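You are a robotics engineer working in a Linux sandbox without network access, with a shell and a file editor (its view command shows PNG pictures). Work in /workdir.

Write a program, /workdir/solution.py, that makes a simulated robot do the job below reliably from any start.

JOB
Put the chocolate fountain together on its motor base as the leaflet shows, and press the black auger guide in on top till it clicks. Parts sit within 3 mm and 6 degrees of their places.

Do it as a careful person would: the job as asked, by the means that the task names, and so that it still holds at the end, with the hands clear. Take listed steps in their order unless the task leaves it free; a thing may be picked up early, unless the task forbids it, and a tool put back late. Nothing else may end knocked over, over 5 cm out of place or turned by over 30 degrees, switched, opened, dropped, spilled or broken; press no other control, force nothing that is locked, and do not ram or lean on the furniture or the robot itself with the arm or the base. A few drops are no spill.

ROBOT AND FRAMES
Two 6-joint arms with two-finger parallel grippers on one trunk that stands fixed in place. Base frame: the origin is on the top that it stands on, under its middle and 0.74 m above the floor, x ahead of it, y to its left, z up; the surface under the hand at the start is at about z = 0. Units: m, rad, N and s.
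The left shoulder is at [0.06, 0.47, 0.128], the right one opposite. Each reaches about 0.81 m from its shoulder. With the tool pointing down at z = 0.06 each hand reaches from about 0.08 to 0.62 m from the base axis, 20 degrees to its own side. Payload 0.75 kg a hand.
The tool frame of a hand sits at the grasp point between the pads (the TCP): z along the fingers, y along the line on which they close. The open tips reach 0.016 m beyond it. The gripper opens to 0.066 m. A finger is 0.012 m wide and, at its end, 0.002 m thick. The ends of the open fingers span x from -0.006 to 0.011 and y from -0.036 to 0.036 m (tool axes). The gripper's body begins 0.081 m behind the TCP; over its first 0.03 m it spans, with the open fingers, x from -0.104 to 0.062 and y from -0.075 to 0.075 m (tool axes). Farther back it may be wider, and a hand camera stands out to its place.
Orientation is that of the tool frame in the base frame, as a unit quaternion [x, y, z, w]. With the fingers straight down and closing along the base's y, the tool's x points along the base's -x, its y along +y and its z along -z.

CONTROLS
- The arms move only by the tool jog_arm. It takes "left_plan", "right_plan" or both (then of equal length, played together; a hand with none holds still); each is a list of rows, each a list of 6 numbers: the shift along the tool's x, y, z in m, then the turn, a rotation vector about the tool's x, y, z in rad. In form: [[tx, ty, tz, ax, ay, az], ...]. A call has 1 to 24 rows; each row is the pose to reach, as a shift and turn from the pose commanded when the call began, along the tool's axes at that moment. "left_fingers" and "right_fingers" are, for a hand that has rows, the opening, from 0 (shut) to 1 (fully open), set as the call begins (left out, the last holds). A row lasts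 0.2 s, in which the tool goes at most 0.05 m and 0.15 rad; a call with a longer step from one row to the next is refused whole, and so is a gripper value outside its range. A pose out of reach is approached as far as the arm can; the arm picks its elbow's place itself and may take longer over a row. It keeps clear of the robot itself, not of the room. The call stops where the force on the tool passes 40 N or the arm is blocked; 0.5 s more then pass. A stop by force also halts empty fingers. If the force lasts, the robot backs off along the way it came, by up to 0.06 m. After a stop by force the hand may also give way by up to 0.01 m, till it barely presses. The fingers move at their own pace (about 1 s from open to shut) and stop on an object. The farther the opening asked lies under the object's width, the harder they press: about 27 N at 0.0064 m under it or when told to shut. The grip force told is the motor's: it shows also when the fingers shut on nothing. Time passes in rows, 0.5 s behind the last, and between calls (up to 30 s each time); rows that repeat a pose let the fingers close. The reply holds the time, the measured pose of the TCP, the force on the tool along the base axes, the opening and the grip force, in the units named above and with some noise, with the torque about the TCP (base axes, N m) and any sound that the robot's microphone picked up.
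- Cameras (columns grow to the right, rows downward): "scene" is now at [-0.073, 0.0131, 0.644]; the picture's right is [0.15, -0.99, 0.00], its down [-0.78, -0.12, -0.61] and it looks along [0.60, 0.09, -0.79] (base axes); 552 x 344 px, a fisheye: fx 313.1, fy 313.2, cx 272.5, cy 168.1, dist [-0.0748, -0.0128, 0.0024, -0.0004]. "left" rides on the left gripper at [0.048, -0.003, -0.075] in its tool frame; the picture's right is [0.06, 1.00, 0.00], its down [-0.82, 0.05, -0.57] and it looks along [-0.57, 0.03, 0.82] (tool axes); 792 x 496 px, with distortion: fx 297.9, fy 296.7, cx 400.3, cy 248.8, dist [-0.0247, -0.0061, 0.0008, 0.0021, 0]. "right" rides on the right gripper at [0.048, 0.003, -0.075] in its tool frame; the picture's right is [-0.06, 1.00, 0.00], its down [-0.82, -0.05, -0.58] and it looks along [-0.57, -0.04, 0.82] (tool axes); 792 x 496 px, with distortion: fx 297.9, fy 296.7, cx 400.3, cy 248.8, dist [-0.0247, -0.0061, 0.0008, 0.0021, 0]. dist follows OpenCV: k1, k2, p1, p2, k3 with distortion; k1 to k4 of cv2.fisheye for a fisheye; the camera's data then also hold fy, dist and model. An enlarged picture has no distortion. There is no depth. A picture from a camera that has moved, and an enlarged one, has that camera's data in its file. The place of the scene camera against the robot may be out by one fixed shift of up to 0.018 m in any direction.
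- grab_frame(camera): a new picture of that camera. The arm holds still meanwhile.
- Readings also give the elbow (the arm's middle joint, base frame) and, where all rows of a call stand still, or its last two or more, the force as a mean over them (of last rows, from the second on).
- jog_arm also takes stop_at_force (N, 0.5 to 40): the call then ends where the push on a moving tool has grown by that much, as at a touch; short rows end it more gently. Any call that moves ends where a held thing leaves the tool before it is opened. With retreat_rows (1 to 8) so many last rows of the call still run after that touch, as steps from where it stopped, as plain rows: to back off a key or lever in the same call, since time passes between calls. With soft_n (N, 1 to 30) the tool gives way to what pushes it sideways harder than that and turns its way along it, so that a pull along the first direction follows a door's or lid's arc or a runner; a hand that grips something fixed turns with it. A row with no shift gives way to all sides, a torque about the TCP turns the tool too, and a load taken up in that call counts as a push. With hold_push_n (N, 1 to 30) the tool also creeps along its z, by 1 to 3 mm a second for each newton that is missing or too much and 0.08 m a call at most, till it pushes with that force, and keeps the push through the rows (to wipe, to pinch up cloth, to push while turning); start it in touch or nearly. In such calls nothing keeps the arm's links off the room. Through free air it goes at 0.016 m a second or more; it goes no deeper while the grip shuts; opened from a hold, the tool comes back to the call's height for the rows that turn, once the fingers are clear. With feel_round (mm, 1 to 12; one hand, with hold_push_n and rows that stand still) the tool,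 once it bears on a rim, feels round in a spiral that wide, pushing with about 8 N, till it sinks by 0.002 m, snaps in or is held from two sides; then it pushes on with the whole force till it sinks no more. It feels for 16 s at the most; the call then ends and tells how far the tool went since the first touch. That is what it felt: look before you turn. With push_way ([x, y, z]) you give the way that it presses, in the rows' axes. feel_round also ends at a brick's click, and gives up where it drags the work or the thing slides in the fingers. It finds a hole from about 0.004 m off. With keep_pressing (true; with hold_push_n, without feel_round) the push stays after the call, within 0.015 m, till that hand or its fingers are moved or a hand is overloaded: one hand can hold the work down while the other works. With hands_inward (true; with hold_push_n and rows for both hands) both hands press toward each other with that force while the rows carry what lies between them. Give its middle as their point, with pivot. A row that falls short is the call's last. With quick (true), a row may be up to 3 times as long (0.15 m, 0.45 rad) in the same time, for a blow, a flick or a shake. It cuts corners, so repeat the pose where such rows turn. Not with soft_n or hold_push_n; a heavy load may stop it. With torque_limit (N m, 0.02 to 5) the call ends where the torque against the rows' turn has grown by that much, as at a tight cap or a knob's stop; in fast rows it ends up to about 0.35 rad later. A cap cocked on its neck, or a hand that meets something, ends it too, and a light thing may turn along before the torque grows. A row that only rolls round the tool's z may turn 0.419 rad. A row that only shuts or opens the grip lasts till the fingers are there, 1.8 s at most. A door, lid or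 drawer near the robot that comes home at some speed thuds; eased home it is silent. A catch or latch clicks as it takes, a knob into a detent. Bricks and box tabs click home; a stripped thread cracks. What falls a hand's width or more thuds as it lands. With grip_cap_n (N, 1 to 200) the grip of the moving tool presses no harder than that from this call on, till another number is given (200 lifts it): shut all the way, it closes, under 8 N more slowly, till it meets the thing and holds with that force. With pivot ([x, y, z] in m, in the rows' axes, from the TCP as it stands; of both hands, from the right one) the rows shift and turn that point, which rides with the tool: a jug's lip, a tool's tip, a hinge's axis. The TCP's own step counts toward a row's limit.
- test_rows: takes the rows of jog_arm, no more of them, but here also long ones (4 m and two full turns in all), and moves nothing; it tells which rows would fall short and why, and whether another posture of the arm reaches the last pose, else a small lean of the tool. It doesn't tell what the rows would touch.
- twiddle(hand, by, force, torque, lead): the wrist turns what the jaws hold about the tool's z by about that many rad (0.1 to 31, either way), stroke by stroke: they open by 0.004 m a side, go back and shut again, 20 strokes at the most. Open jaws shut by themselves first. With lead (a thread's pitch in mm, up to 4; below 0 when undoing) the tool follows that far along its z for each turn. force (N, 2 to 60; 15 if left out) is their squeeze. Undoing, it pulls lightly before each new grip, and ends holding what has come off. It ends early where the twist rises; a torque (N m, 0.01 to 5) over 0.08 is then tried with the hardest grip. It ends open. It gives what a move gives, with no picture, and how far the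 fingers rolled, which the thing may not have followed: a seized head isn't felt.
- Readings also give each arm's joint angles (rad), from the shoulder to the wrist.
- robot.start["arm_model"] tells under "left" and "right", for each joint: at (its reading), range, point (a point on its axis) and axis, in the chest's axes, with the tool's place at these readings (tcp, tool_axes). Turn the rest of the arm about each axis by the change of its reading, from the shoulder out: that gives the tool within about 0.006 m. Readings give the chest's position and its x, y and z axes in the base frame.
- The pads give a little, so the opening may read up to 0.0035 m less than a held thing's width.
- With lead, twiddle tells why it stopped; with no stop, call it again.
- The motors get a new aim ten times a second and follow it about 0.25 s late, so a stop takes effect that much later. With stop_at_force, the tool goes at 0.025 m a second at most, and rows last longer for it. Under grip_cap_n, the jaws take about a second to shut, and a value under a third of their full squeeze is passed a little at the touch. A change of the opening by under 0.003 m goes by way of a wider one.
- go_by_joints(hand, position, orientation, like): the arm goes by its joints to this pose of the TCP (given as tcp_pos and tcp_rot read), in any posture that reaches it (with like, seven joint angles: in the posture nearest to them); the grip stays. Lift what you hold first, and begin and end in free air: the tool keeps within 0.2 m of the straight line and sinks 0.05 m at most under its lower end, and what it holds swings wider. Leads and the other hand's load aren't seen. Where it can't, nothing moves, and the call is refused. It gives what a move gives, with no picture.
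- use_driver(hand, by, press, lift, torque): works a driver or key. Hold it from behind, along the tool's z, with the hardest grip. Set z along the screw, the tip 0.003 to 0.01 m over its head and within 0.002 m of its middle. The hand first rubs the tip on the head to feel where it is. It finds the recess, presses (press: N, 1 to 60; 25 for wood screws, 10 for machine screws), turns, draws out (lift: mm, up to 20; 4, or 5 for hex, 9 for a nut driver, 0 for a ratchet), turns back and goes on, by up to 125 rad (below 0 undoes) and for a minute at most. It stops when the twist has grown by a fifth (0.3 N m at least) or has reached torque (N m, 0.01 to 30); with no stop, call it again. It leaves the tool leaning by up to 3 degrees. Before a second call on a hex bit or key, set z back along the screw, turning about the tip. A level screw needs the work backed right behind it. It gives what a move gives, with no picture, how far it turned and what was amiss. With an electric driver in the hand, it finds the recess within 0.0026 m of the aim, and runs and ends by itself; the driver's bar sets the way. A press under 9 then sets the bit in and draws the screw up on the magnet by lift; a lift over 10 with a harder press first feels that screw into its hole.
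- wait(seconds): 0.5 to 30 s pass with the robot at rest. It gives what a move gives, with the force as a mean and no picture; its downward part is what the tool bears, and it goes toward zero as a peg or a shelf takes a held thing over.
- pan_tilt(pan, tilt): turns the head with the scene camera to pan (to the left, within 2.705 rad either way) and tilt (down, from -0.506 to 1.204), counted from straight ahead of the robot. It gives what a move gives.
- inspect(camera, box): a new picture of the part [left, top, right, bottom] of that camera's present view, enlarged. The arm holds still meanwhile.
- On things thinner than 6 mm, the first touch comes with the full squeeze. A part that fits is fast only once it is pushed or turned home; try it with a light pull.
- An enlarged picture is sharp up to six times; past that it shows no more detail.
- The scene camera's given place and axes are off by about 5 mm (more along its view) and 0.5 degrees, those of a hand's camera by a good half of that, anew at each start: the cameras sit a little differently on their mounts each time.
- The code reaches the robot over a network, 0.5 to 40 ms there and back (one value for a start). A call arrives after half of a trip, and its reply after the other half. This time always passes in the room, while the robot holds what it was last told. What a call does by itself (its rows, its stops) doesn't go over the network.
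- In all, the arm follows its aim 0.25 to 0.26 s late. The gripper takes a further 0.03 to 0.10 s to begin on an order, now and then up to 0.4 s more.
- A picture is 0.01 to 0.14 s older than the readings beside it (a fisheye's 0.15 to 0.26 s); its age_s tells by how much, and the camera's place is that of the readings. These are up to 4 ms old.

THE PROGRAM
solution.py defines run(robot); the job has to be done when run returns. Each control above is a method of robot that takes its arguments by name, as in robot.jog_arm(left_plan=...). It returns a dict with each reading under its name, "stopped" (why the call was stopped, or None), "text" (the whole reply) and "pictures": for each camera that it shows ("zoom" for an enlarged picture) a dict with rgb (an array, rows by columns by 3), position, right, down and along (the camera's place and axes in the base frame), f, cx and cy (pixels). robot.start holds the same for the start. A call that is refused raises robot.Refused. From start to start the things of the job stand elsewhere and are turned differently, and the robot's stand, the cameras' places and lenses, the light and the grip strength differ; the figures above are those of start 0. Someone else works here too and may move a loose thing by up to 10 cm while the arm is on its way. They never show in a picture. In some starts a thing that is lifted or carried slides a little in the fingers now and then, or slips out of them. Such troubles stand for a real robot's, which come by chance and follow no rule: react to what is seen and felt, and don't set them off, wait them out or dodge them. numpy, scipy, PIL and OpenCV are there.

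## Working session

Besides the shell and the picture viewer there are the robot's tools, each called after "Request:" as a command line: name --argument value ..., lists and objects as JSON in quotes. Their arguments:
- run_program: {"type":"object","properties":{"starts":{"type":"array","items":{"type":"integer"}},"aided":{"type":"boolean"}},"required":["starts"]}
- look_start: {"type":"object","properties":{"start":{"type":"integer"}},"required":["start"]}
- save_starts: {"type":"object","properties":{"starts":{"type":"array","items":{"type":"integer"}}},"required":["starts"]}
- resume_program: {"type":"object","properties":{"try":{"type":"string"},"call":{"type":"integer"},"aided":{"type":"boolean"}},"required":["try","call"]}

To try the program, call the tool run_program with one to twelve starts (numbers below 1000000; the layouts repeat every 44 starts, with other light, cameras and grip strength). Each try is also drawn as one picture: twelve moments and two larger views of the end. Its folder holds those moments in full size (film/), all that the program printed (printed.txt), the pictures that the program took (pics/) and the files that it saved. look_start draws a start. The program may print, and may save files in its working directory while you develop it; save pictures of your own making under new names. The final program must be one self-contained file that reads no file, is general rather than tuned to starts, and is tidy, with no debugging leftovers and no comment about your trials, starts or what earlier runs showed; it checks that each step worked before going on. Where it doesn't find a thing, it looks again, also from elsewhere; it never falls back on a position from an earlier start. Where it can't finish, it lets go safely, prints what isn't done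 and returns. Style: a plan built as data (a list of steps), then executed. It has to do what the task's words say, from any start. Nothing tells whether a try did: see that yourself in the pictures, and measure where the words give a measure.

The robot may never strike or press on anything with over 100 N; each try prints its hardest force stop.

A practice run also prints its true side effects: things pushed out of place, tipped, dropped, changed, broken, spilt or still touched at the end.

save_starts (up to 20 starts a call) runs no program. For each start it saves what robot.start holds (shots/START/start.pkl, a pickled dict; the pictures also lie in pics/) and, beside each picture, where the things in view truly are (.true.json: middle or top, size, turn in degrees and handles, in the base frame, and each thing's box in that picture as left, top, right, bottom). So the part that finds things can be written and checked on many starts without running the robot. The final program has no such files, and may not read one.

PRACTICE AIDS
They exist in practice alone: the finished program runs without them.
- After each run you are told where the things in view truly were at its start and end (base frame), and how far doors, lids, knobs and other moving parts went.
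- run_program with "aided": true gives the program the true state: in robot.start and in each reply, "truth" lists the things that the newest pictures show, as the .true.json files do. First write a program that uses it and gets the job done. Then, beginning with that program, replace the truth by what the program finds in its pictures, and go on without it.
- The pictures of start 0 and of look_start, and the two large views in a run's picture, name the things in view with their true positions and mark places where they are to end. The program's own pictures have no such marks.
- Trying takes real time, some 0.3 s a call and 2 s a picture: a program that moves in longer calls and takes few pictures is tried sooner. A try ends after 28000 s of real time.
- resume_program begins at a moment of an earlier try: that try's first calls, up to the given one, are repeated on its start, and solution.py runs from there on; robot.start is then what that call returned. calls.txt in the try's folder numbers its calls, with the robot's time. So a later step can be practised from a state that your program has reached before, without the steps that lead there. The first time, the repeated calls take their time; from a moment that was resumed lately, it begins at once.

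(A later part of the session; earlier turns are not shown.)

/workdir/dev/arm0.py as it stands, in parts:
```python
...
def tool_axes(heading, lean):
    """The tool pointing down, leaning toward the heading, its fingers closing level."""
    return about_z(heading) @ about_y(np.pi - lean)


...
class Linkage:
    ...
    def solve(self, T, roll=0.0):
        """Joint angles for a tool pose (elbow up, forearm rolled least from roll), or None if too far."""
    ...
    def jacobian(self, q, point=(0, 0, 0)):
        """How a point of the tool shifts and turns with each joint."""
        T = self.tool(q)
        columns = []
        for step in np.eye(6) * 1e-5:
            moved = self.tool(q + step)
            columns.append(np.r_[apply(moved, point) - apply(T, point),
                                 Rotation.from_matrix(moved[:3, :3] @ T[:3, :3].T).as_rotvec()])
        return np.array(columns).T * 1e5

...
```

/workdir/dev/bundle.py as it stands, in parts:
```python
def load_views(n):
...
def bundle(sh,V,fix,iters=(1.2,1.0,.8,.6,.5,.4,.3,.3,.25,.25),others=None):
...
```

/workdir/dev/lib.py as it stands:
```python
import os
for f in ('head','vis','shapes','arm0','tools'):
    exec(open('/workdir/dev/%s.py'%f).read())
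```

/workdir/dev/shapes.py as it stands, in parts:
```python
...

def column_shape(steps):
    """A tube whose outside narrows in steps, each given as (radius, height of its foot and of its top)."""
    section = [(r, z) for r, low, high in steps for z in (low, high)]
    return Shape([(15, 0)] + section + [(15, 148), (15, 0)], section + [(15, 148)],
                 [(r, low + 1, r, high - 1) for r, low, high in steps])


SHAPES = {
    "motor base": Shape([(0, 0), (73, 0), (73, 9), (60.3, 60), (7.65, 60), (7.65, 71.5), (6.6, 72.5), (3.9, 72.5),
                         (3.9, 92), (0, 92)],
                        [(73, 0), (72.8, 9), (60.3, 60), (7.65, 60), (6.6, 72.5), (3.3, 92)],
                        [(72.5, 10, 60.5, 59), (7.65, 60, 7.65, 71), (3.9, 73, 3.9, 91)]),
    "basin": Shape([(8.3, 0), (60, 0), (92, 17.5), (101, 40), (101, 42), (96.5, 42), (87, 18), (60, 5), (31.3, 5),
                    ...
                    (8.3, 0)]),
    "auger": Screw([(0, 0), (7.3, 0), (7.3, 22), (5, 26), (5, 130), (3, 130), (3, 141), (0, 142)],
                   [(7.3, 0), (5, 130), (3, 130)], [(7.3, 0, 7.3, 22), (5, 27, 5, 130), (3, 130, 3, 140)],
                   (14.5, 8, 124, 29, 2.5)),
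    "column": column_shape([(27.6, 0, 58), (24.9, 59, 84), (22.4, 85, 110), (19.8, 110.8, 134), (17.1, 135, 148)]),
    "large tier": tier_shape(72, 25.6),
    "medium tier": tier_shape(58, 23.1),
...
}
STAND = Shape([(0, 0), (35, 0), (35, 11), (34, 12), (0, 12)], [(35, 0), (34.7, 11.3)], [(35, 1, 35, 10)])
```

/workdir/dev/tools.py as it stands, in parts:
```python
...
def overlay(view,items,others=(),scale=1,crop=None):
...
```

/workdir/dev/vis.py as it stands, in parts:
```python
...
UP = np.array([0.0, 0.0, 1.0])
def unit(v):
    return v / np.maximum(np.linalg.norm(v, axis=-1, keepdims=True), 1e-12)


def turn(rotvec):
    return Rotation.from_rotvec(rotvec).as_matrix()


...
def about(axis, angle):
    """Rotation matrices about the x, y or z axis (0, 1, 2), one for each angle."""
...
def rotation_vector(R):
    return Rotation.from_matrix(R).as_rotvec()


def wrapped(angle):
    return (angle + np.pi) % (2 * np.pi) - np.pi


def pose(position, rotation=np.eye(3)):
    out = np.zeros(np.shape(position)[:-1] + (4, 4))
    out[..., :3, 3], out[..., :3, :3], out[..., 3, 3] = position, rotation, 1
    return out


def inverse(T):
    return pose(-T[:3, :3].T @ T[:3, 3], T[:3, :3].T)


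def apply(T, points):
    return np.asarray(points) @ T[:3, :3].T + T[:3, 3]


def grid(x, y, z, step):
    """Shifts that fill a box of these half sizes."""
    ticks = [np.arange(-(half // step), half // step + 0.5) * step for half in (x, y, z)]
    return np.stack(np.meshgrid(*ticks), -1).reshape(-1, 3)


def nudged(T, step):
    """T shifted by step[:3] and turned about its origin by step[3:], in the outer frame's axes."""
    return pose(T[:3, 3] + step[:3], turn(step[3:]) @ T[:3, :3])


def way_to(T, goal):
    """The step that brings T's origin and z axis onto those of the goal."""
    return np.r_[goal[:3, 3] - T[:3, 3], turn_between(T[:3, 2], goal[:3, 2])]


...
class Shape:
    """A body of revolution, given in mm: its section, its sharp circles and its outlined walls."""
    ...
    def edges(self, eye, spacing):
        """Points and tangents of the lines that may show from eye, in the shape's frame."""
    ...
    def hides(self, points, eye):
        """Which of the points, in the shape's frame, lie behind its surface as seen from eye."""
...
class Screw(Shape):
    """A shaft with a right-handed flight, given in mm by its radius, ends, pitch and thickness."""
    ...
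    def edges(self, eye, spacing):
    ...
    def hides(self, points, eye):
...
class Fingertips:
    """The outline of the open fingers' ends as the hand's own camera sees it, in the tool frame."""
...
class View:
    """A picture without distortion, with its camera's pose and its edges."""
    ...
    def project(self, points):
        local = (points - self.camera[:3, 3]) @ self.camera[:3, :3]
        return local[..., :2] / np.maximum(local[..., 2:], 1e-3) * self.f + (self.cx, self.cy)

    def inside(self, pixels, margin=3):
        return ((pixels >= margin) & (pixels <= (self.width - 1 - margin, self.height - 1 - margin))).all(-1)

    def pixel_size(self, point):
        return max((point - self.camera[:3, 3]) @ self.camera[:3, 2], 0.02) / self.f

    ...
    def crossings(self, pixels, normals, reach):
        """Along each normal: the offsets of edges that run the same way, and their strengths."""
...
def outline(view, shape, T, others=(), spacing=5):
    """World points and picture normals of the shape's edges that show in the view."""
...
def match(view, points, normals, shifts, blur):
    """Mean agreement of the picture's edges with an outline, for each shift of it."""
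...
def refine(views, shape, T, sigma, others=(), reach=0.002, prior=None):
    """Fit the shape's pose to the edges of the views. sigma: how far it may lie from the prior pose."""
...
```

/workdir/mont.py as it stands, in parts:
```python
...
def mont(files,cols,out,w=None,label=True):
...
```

View /workdir/v/a.png

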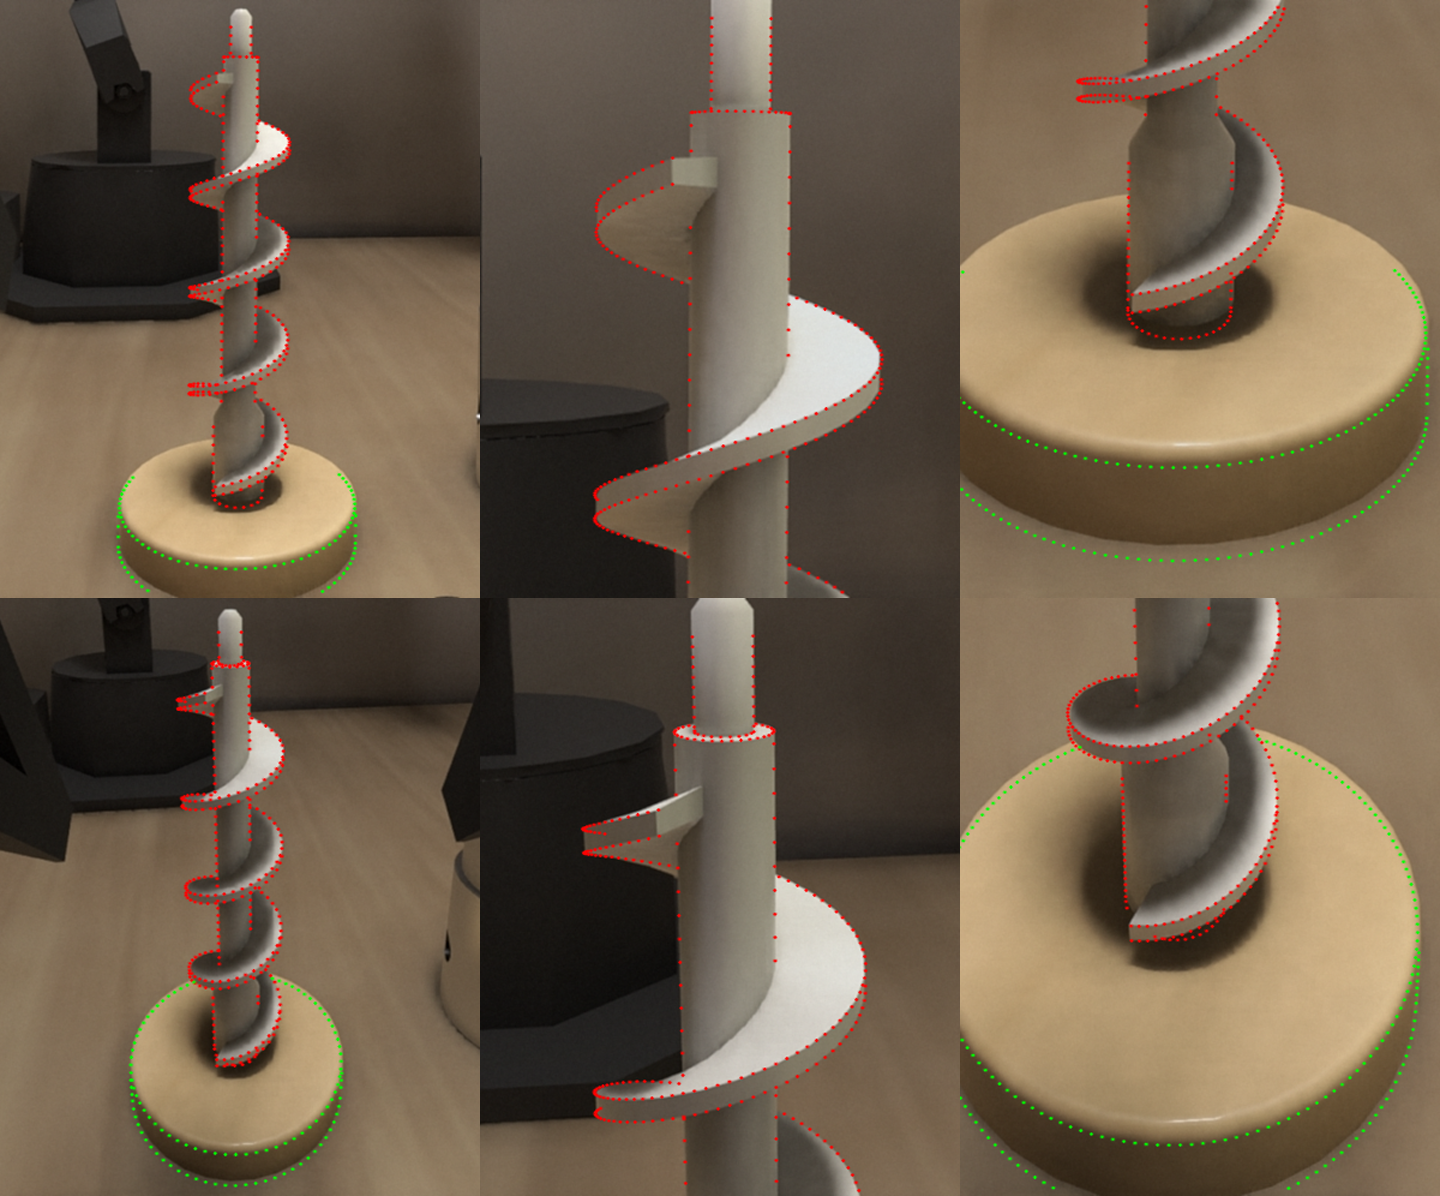

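```bash
cd /workdir; cat > dev/tune.py <<'E'
def gn_tune(make,p0,groups,sig=(.01,.01,.01,.1,.1,.3),iters=(1.0,.7,.5,.4,.3,.25,.25),prior=0.7):
    """joint Gauss-Newton on shape parameters (mm) and group poses; groups=[[views,T,others]]"""
    p=np.array(p0,float); m=len(p); n=len(groups)
    for sc in iters:
        H=np.zeros((m+6*n,)*2); g=np.zeros(len(H)); sh=make(p); alts=[make(p+e*1e-3) for e in np.eye(m)]; tot_s=0;tot_n=0
        for k,G in enumerate(groups):
            V,T=G[:2]
            for v in V:
                eye=apply(inverse(T),v.camera[:3,3]); px=v.pixel_size(apply(T,UP*sh.height/2)); sp=4.0123*px
                P0,D0=sh.edges(eye,sp); P=apply(T,P0); keep=~sh.hides(P0,eye)&v.inside(v.project(P))
                for o,W in (G[2] if len(G)>2 else ()): keep&=~o.hides(apply(inverse(W),P),apply(inverse(W),v.camera[:3,3]))
                if keep.sum()<6: continue
                P=P[keep]; U=v.project(P); t=unit(v.project(P+1e-4*D0[keep]@T[:3,:3].T)-U); N=np.c_[-t[:,1],t[:,0]]
                cols=[]
                for a in alts:
                    Q=a.edges(eye,sp)[0]
                    cols.append(((v.project(apply(T,Q[keep]))-U)*N).sum(1)*1e3 if len(Q)==len(P0) else 0*U[:,0])
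                arms=P-T[:3,3]
                cols+=[((v.project(P+1e-5*w)-U)*N).sum(1)*1e5 for w in list(np.eye(3))+[np.cross(e,arms) for e in np.eye(3)]]
                J=np.array(cols).T; s=max(sc*1e-3/px,0.8)
                off,st=v.crossings(U,N,3*s); b=st*np.exp(-.5*(off/s)**2); tot=b.sum(1)+1e-9; r=(b*off).sum(1)/tot; w=tot/(tot+.3)/s**2
                idx=np.r_[np.arange(m),m+6*k+np.arange(6)]; H[np.ix_(idx,idx)]+=J.T@(J*w[:,None]); g[idx]+=J.T@(w*r)
                tot_s+=(st*np.exp(-.5*(off/1.2)**2)).max(1).sum(); tot_n+=len(U)
        d=np.linalg.solve(H+np.diag(np.r_[np.full(m,1/prior**2),np.tile(1/np.array(sig)**2,n)]),g); p+=d[:m]
        for k in range(n): groups[k][1]=nudged(groups[k][1],d[m+6*k:][:6])
    print(np.round(p,2),'score %.3f'%(tot_s/tot_n)); return p
E
cat > /tmp/a.py <<'E'
exec(open('/workdir/dev/lib.py').read()); exec(open('/workdir/dev/tune.py').read())
LOG=pickle.load(open('/workdir/runs/009_start4/log.pkl','rb')); TS=pickle.load(open('/tmp/g.pkl','rb'))
groups=[[[View(LOG[3*g+k]['pic']) for k in range(3)],TS[g]@pose([0,0,.0022])] for g in range(3)]
def make(p):
    hub,shaft,tip,top,rad,low,pitch,th,sr,sz,sb=p
    return Screw([(0,-12),(35,-12),(35,-1),(34,0),(hub,0),(hub,24),(shaft,28),(shaft,top),(tip,top),(tip,140),(0,142)],[(hub,0),(shaft,top),(tip,top),(35,-12),(sr,sz),(2,sb)],[(hub,0,hub,24),(shaft,29,shaft,top),(tip,top,tip,139),(35,-11,35,-2)],(rad,low,low+4*pitch,pitch,th))
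p=[7.3,5,3,128,14.5,5.8,29,2.5,34.7,-.7,142]
for i in range(3): p=gn_tune(make,p,groups)
for V,T in groups: print(T[:3,3],T[:3,2])
ims=[overlay(V[k],[(make(p),T)])[::-1,::-1][:,196:596].copy() for V,T in groups[:1] for k in range(3)]
mont(ims,3,'v/a.png',400)
E
python3 /tmp/a.py
```

```text
[  7.56   5.04   3.06 128.77  14.33   5.99  29.16   2.47  34.93  -1.38 142.71] score 0.700
[  7.56   5.03   3.06 128.74  14.31   5.98  29.16   2.48  34.91  -1.4  142.67] score 0.701
[  7.56   5.04   3.06 128.82  14.33   6.    29.16   2.47  34.93  -1.37 142.75] score 0.700
[0.1107 0.1706 0.025 ] [ 0.037  -0.0397  0.9985]
[0.1096 0.1703 0.0227] [ 0.0315 -0.0361  0.9989]
[0.109  0.1707 0.0207] [ 0.0242 -0.0349  0.9991]
```

View /workdir/v/a.png

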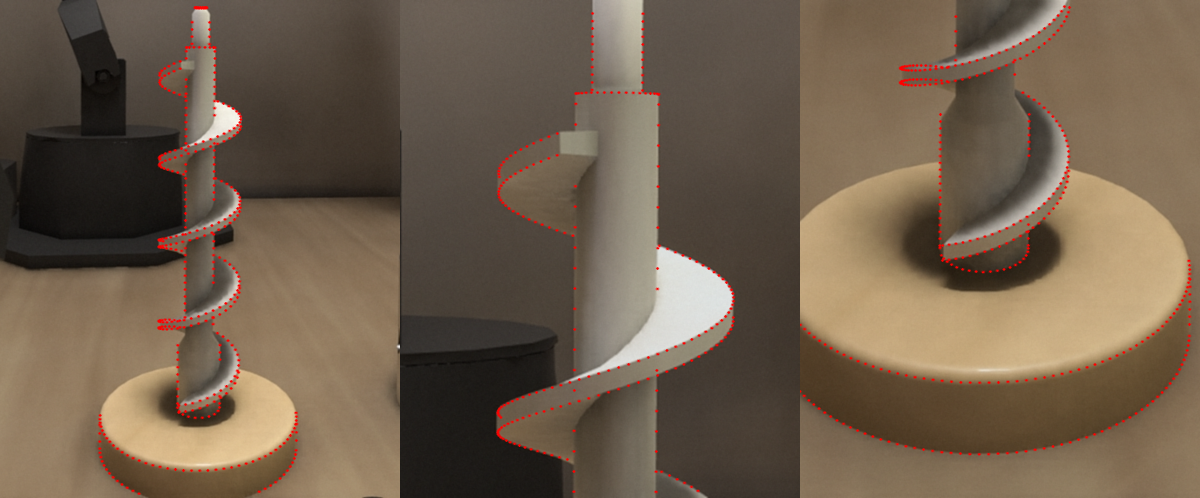

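```bash
cd /workdir; python3 - <<'E'
s=open('/workdir/dev/shapes.py').read()
a=s.index('    "auger": Screw'); b=s.index('    "column"')
s=s[:a]+'''    "auger": Screw([(0, 0), (7.5, 0), (7.5, 24), (5, 28), (5, 128), (3, 128), (3, 140), (2, 142), (0, 142)],
                   [(7.5, 0), (5, 128), (3, 128), (2, 142)], [(7.5, 0, 7.5, 24), (5, 29, 5, 128), (3, 128, 3, 140)],
                   (14.25, 6, 122, 29, 2.5)),
'''+s[b:]
s=s.replace("[(35, 0), (34.7, 11.3)]","[(35, 0), (34.8, 10.7)]")
open('/workdir/dev/shapes.py','w').write(s)
E
cat > /tmp/a.py <<'E'
exec(open('/workdir/dev/lib.py').read()); exec(open('/workdir/dev/tune.py').read()); exec(open('/workdir/dev/bundle.py').read())
LOG=pickle.load(open('/workdir/runs/009_start4/log.pkl','rb'))
groups=[[[v],T] for v,T in load_views('column')]
v=View(LOG[9]['pic']); sh=SHAPES['column']; T=pose([.223,.176,0]); best=(-1,)
G=grid(.02,.02,.02,.0015)
for tx in (0,.04):
  for ty in (0,.04):
    T=pose([.223,.176,0],turn([tx,ty,0])); P,N=outline(v,sh,T); sc=match(v,P[::2],N[::2],G,3)
    if sc.max()>best[0]: best=(sc.max(),nudged(T,np.r_[G[sc.argmax()],0,0,0]))
groups.append([[v],refine([v],sh,best[1],[.01]*3+[.1,.1,.01],reach=.003).pose])
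for g in groups: g[1]=refine(g[0],sh,g[1],[.01]*3+[.1,.1,.01]).pose
def make(p):
    r=p[:5]; zo=np.r_[p[5:9],148]; zi=np.r_[0,p[9:13]]; bore=p[13]
    sec=[(r[k],z) for k in range(5) for z in (zi[k],zo[k])]
    return Shape([(15,0)]+sec+[(bore,148),(15,0)],sec+[(bore,148)],[(r[k],zi[k]+1,r[k],zo[k]-1) for k in range(5)])
p=[27.6,24.9,22.4,19.8,17.1,58,84,110,134,59,85,110.8,135,15]
for i in range(3): p=gn_tune(make,p,groups)
ims=[overlay(groups[k][0][0],[(make(p),groups[k][1])],crop=1.05) for k in (-1,-2,-4,0)]
mont(ims,4,'v/a.png',480)
E
python3 /tmp/a.py
```

```text
[ 27.99  25.39  22.87  20.26  17.55  57.81  83.83 109.91 133.83  58.56  84.76 110.39 134.1   15.16] score 0.711
[ 27.99  25.39  22.89  20.29  17.57  57.81  83.85 109.93 133.86  58.55  84.76 110.39 134.06  15.19] score 0.709
[ 28.    25.4   22.9   20.29  17.58  57.81  83.85 109.94 133.86  58.54  84.75 110.39 134.02  15.19] score 0.709
```

View /workdir/v/a.png

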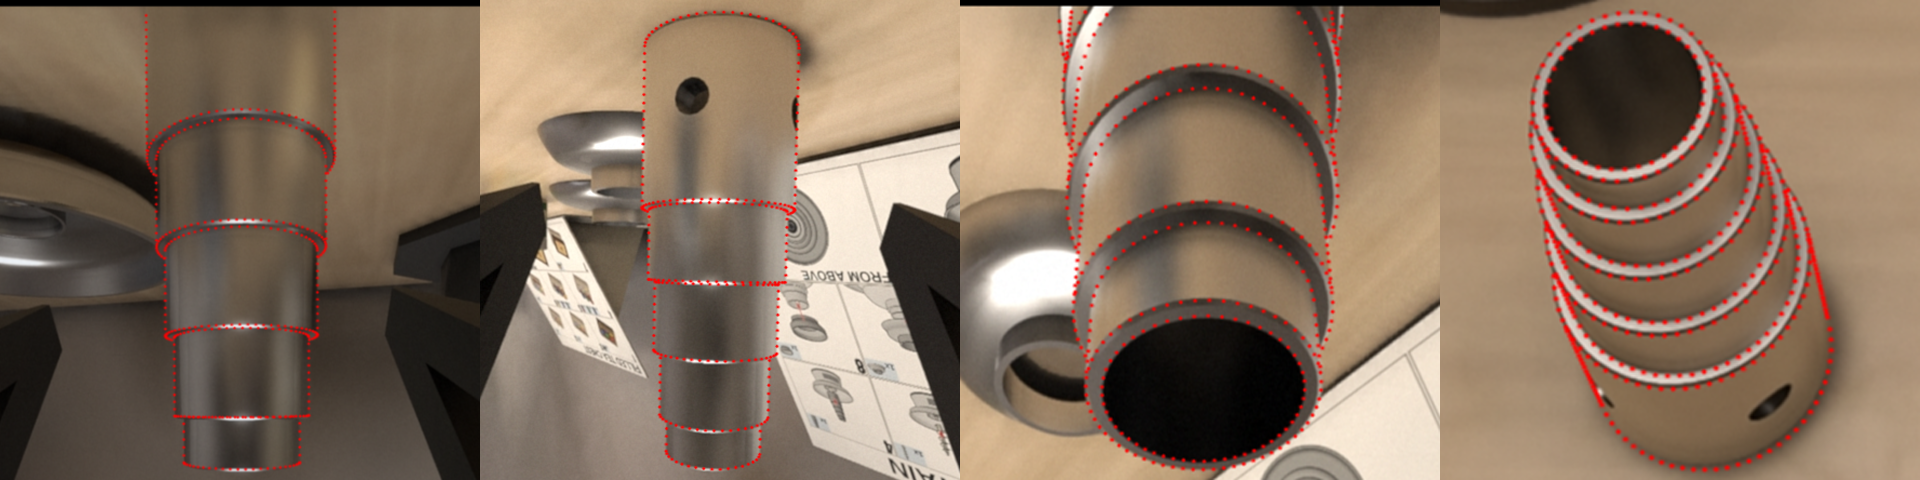

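```bash
cd /workdir; python3 - <<'E'
s=open('/workdir/dev/shapes.py').read()
a=s.index('def column_shape'); b=s.index('SHAPES = {')
s=s[:a]+'''def column_shape(radii, ledges, bore):
    heights = [0] + ledges
    section = [(r, z) for r, low, high in zip(radii, heights, ledges) for z in (low, high)]
    return Shape([(bore, 0)] + section + [(bore, ledges[-1]), (bore, 0)], section + [(bore, ledges[-1])],
                 [(r, low + 1, r, high - 1) for r, low, high in zip(radii, heights, ledges)])


'''+s[b:]
a=s.index('    "column"'); b=s.index('    "large tier"')
s=s[:a]+'''    "column": column_shape([28, 25.4, 22.9, 20.3, 17.6], [58.1, 84.2, 110.1, 134, 148], 15.2),
'''+s[b:]
open('/workdir/dev/shapes.py','w').write(s)
E
cat > dev/link.py <<'E'


# ---------------------------------------------------------------- arms

JOINTS = [0, 1, 3, 4, 5, 6]
OPEN_GAP = 0.066
PADS = np.array([0.003, 0.0, 0.010])
FINGER_BALLS = np.array([(3, 3, 9, 6), (3, 5, -3, 9), (3, 8, -20, 13), (-10, 12, -42, 13), (15, 12, -42, 13),
                         (-15, 14, -63, 15), (20, 14, -63, 15)]) / 1000
BODY_BALLS = np.array([(49, 0, -78, 15), (-85, -12, -122, 32), (-85, 12, -122, 32), (0, 0, -145, 36), (0, 0, -200, 40)]
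                      + [(x, y, -100, 23) for x in (-13, 13) for y in (-58, -20, 20, 58)]) / 1000
FINGERS = slice(0, 2 * len(FINGER_BALLS))
HAND = slice(0, FINGERS.stop + len(BODY_BALLS))
UPPER_ARM = slice(-5, None)


def tool_axes(heading, lean):
    """The tool pointing down, leaning toward the heading, its fingers closing level."""
    return about(2, heading) @ about(1, np.pi - lean)


class Linkage:
    """An arm's kinematics: waist, shoulder, elbow and a roll-pitch-roll wrist. All of it works on arrays."""

    def __init__(self, model, chest):
        points = np.array(model["point"])
        self.shoulder = points[1] + chest
        self.signs = np.ones(6)
        self.signs[[0, 3, 5]] = np.sign(model["axis"][0][2])
        upper = points[3] - points[1]
        self.upper = np.linalg.norm(upper)
        self.fore = np.linalg.norm(points[5] - points[3])
        self.hand = np.linalg.norm(model["tcp"] - points[5])
        waist = self.signs[0] * model["at"][0]
        self.bend = np.arctan2(upper[:2] @ (np.cos(waist), np.sin(waist)), upper[2]) - model["at"][1]
        self.limits = np.array(model["range"])[JOINTS].T

    def links(self, q):
        """The upper arm's corner, the elbow, the wrist and the tool's pose."""
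        q = np.moveaxis(q, -1, 0)
        waist = about(2, q[0])
        corner = self.shoulder + waist @ about(1, q[1]) @ UP * self.upper * np.cos(self.bend)
        elbow = self.shoulder + waist @ about(1, q[1] + self.bend) @ UP * self.upper
        forearm = waist @ about(1, q[1] + q[2])
        wrist = elbow + forearm @ UP * self.fore
        R = forearm @ about(2, q[3]) @ about(1, q[4]) @ about(2, q[5])
        return corner, elbow, wrist, pose(wrist + R @ UP * self.hand, R)

    def tool(self, q):
        return self.links(q)[3]

    def solve(self, T, flip=0):
        """Joint angles for tool poses, with the forearm rolled over if flip is 1; NaN where out of reach."""
        x, y, z = np.moveaxis(T[..., :3, 3] - T[..., :3, 2] * self.hand - self.shoulder, -1, 0)
        cosine = (x * x + y * y + z * z - self.upper ** 2 - self.fore ** 2) / (2 * self.upper * self.fore)
        knee = np.arccos(np.where(abs(cosine) < 1, cosine, np.nan))
        rise = np.arctan2(np.hypot(x, y), z) - np.arctan2(self.fore * np.sin(knee), self.upper + self.fore * cosine)
        waist = np.arctan2(y, x)
        W = about(1, -rise - knee) @ about(2, -waist) @ T[..., :3, :3]
        roll = wrapped(np.arctan2(W[..., 1, 2], W[..., 0, 2]) + flip * np.pi)
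        W = about(2, -roll) @ W
        return np.stack([waist, rise - self.bend, knee + self.bend, roll, np.arctan2(W[..., 0, 2], W[..., 2, 2]),
                         np.arctan2(W[..., 1, 0], W[..., 1, 1])], -1)

    def jacobian(self, q, point=(0, 0, 0)):
        """How a point of the tool shifts and turns with each joint."""
        T, moved = self.tool(q), self.tool(q + 1e-5 * np.eye(6))
        shifts = (moved - T)[:, :3] @ np.r_[point, 1]
        return np.c_[shifts, rotation_vector(moved[:, :3, :3] @ T[:3, :3].T)].T * 1e5

    def balls(self, q, gap=OPEN_GAP):
        """Balls (x, y, z, radius) that cover the fingers, the hand's body, the forearm and the upper arm."""
        corner, elbow, wrist, T = self.links(q)
        finger = FINGER_BALLS + (0, gap / 2, 0, 0)
        hand = np.vstack([finger, finger * (1, -1, 1, 1), BODY_BALLS])
        centres = [hand[:, :3] @ np.swapaxes(T[..., :3, :3], -1, -2) + T[..., None, :3, 3]]
        for low, high in ((wrist, elbow), (self.shoulder + 0 * corner, corner)):
            centres.append(low[..., None, :] + np.linspace(0.2, 1, 5)[:, None] * (high - low)[..., None, :])
        centres = np.concatenate(centres, -2)
        radii = np.broadcast_to(np.r_[hand[:, 3], [0.035] * 10][:, None], centres.shape[:-1] + (1,))
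        return np.concatenate([centres, radii], -1)

    def bearing(self, point):
        return np.arctan2(point[1] - self.shoulder[1], point[0] - self.shoulder[0])
E
sed -i "s/'arm0'/'link'/" dev/lib.py
cat > /tmp/a.py <<'E'
exec(open('/workdir/dev/lib.py').read())
from scipy.optimize import least_squares
LOG=pickle.load(open('/workdir/runs/008_start3/log.pkl','rb')); FITS=pickle.load(open('/workdir/dev/fits8.pkl','rb'))
S=pickle.load(open('shots/3/start.pkl','rb'))
for h in ('right','left'):
    L=Linkage(S['arm_model'][h],np.array(S['chest position']))
    v=View(S['pictures'][h]); T=pose(S[h+'_tcp_pos'],Rotation.from_quat(S[h+'_tcp_rot']).as_matrix()); v.camera=inverse(T)@v.camera
    G=grid(.008,.008,.008,.0008); sh=Fingertips(); P,N=outline(v,sh,np.eye(4)); f=refine([v],sh,pose(G[match(v,P,N,G,1.5).argmax()]),[.004]*3+[.002]*3,reach=.001)
    print(h,'cam shift',f.pose[:3,3],f.score)
    D=[]
    for i,e in enumerate(LOG):
        if e['cam']==h and e['tag'][1]=='zoom' and i in FITS and e['tag'][0]!='auger':
            n=e['tag'][0]; r=e['reads'][h]; q=np.array(r[h+'_joint angles'])[JOINTS]*L.signs
            T=pose(r[h+'_tcp_pos'],Rotation.from_quat(r[h+'_tcp_rot']).as_matrix())
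            ft=refine([View(e['pic'])],SHAPES[n],FITS[i],[.01]*3+[.1,.1,.01])
            D.append((n,q,inverse(f.pose)@inverse(T)@ft.pose,pose(np.r_[e['tag'][3][:2],0]),np.abs(L.tool(q)-T)[:3,3].max()))
    print('fk err',max(d[4] for d in D))
    def torque(q):
        c,e,w,T=L.links(q); p=T[:3,3]-0.1*T[:3,2]; J=L.jacobian(q,[0,0,-.1]); g=-J[2]
        d=np.array([np.cos(q[0]),np.sin(q[0]),0]); m=(e+w)/2
        g[1]+=0.8*(m-L.shoulder)@d+0.5*(e-L.shoulder)@d; g[2]+=0.8*(m-e)@d
        return g
    def resid(x,d):
        w=way_to(L.tool(d[1]+x[:6]+x[6:12]*torque(d[1]))@d[2],d[3]); return np.r_[w[:3]-x[12:15],w[3:5]]
    for label,sg in (('none',[1e-6]*15),('offsets',[.03]*6+[1e-6]*9),('off+shift',[.03]*6+[1e-6]*6+[.005]*3),('off+sag',[.03]*6+[.03,.03,.05,.1,.1,.1]+[1e-6]*3)):
        sg=np.array(sg); W=1/np.array([.001,.001,.001,.004,.004]); errs=[]; x=np.zeros(15)
        for k in range(len(D)+1):
            x=least_squares(lambda x:np.concatenate([resid(x,d)*W for d in D[:k]]+[x/sg]),x,x_scale=sg).x
            if k<len(D) and k and D[k][0]!=D[k-1][0]: errs.append(np.round(resid(x,D[k])*1e3,1))
        R=np.array([resid(x,d) for d in D])*1e3
        print(label,'rms',np.round(R.std(0) if 0 else np.sqrt((R**2).mean(0)),1),'x',np.round(x*1e3)); print('    pred',[e.tolist() for e in errs])
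E
python3 /tmp/a.py
```

```text
right cam shift [ 0.0021 -0.0002 -0.0023] 0.8618781924301407
fk err 0.0008571018049548865
none rms [ 7.2  5.1  1.6 37.1 39.8] x [-0.  0.  0.  0.  0.  0. -0.  0.  0. -0.  0. -0.  0. -0. -0.]
    pred [[-3.3, 0.5, 0.5, 49.0, 47.0], [-6.3, 3.6, -0.5, 50.2, 44.4], [-8.8, -4.3, -1.7, -6.9, 62.3], [-7.3, 1.8, -2.1, 31.6, 61.5], [-9.1, 2.0, -4.3, 32.1, 62.8]]
offsets rms [1.4 0.9 1.5 4.2 3.6] x [-30.  -6.  12.  79.  -7. -33.   0.   0.   0.  -0.  -0.  -0.   0.  -0.   0.]
    pred [[-2.0, -1.2, -0.5, 0.4, -1.7], [0.3, -1.6, -0.5, 2.2, -2.7], [-2.0, -3.0, -1.7, -6.9, -3.7], [-0.6, -0.4, -2.1, -7.3, 1.9], [-1.6, 0.4, -4.7, 6.9, -3.8]]
off+shift rms [0.5 0.5 1.4 4.1 3.5] x [-23.   2.   4.  80.  -7. -35.   0.   0.   0.  -0.  -0.   0.   1.  -4.   1.]
    pred [[-1.5, -0.7, -0.4, 0.6, -1.8], [0.2, -0.2, -1.1, 2.3, -3.5], [-0.5, -0.2, -1.8, -6.7, -4.7], [-0.0, 0.4, -2.1, -7.8, 0.5], [0.6, 1.9, -4.6, 7.0, -4.4]]
off+sag rms [1.4 0.9 1.4 4.3 3.4] x [-30. -11.  17.  79.  -7. -33.  -0.   9. -15.  -5.  19.   0.   0.  -0.   0.]
    pred [[-2.0, -1.1, -0.3, 0.8, -2.1], [0.1, -1.9, -1.2, 0.6, -1.5], [-2.0, -2.8, -1.9, -6.9, -3.8], [-0.4, -0.2, -1.8, -5.4, 0.7], [-1.9, -0.5, -4.8, 6.3, -3.5]]
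left cam shift [ 0.0007  0.0015 -0.007 ] 0.8668699151367285
fk err 0.0006519375479982353
none rms [ 1.8  2.4  0.7 20.7 15.5] x [ 0.  0.  0.  0.  0.  0.  0.  0.  0. -0.  0. -0. -0.  0. -0.]
    pred [[0.8, 2.7, 0.3, 11.2, -9.2]]
offsets rms [0.9 0.9 0.7 5.6 3. ] x [-3. -2.  2.  5.  2. 37. -0.  0. -0. -0.  0.  0.  0.  0.  0.]
    pred [[-1.3, 1.3, 2.0, 0.6, 3.2]]
off+shift rms [0.3 0.7 0.7 5.5 3.1] x [-11.  -5.  12.   5.  -4.  38.   0.   0.  -0.  -0.   0.   0.   5.   2.   1.]
    pred [[-1.2, 1.2, 1.9, 0.7, 3.3]]
off+sag rms [0.8 0.8 1.  4.7 2.3] x [ -3.  -6.   8.   5.  -0.  37.  -0.   5. -15.  -1.  80.   0.   0.   0.  -0.]
    pred [[-1.3, 1.4, 1.6, 1.1, 3.6]]
```

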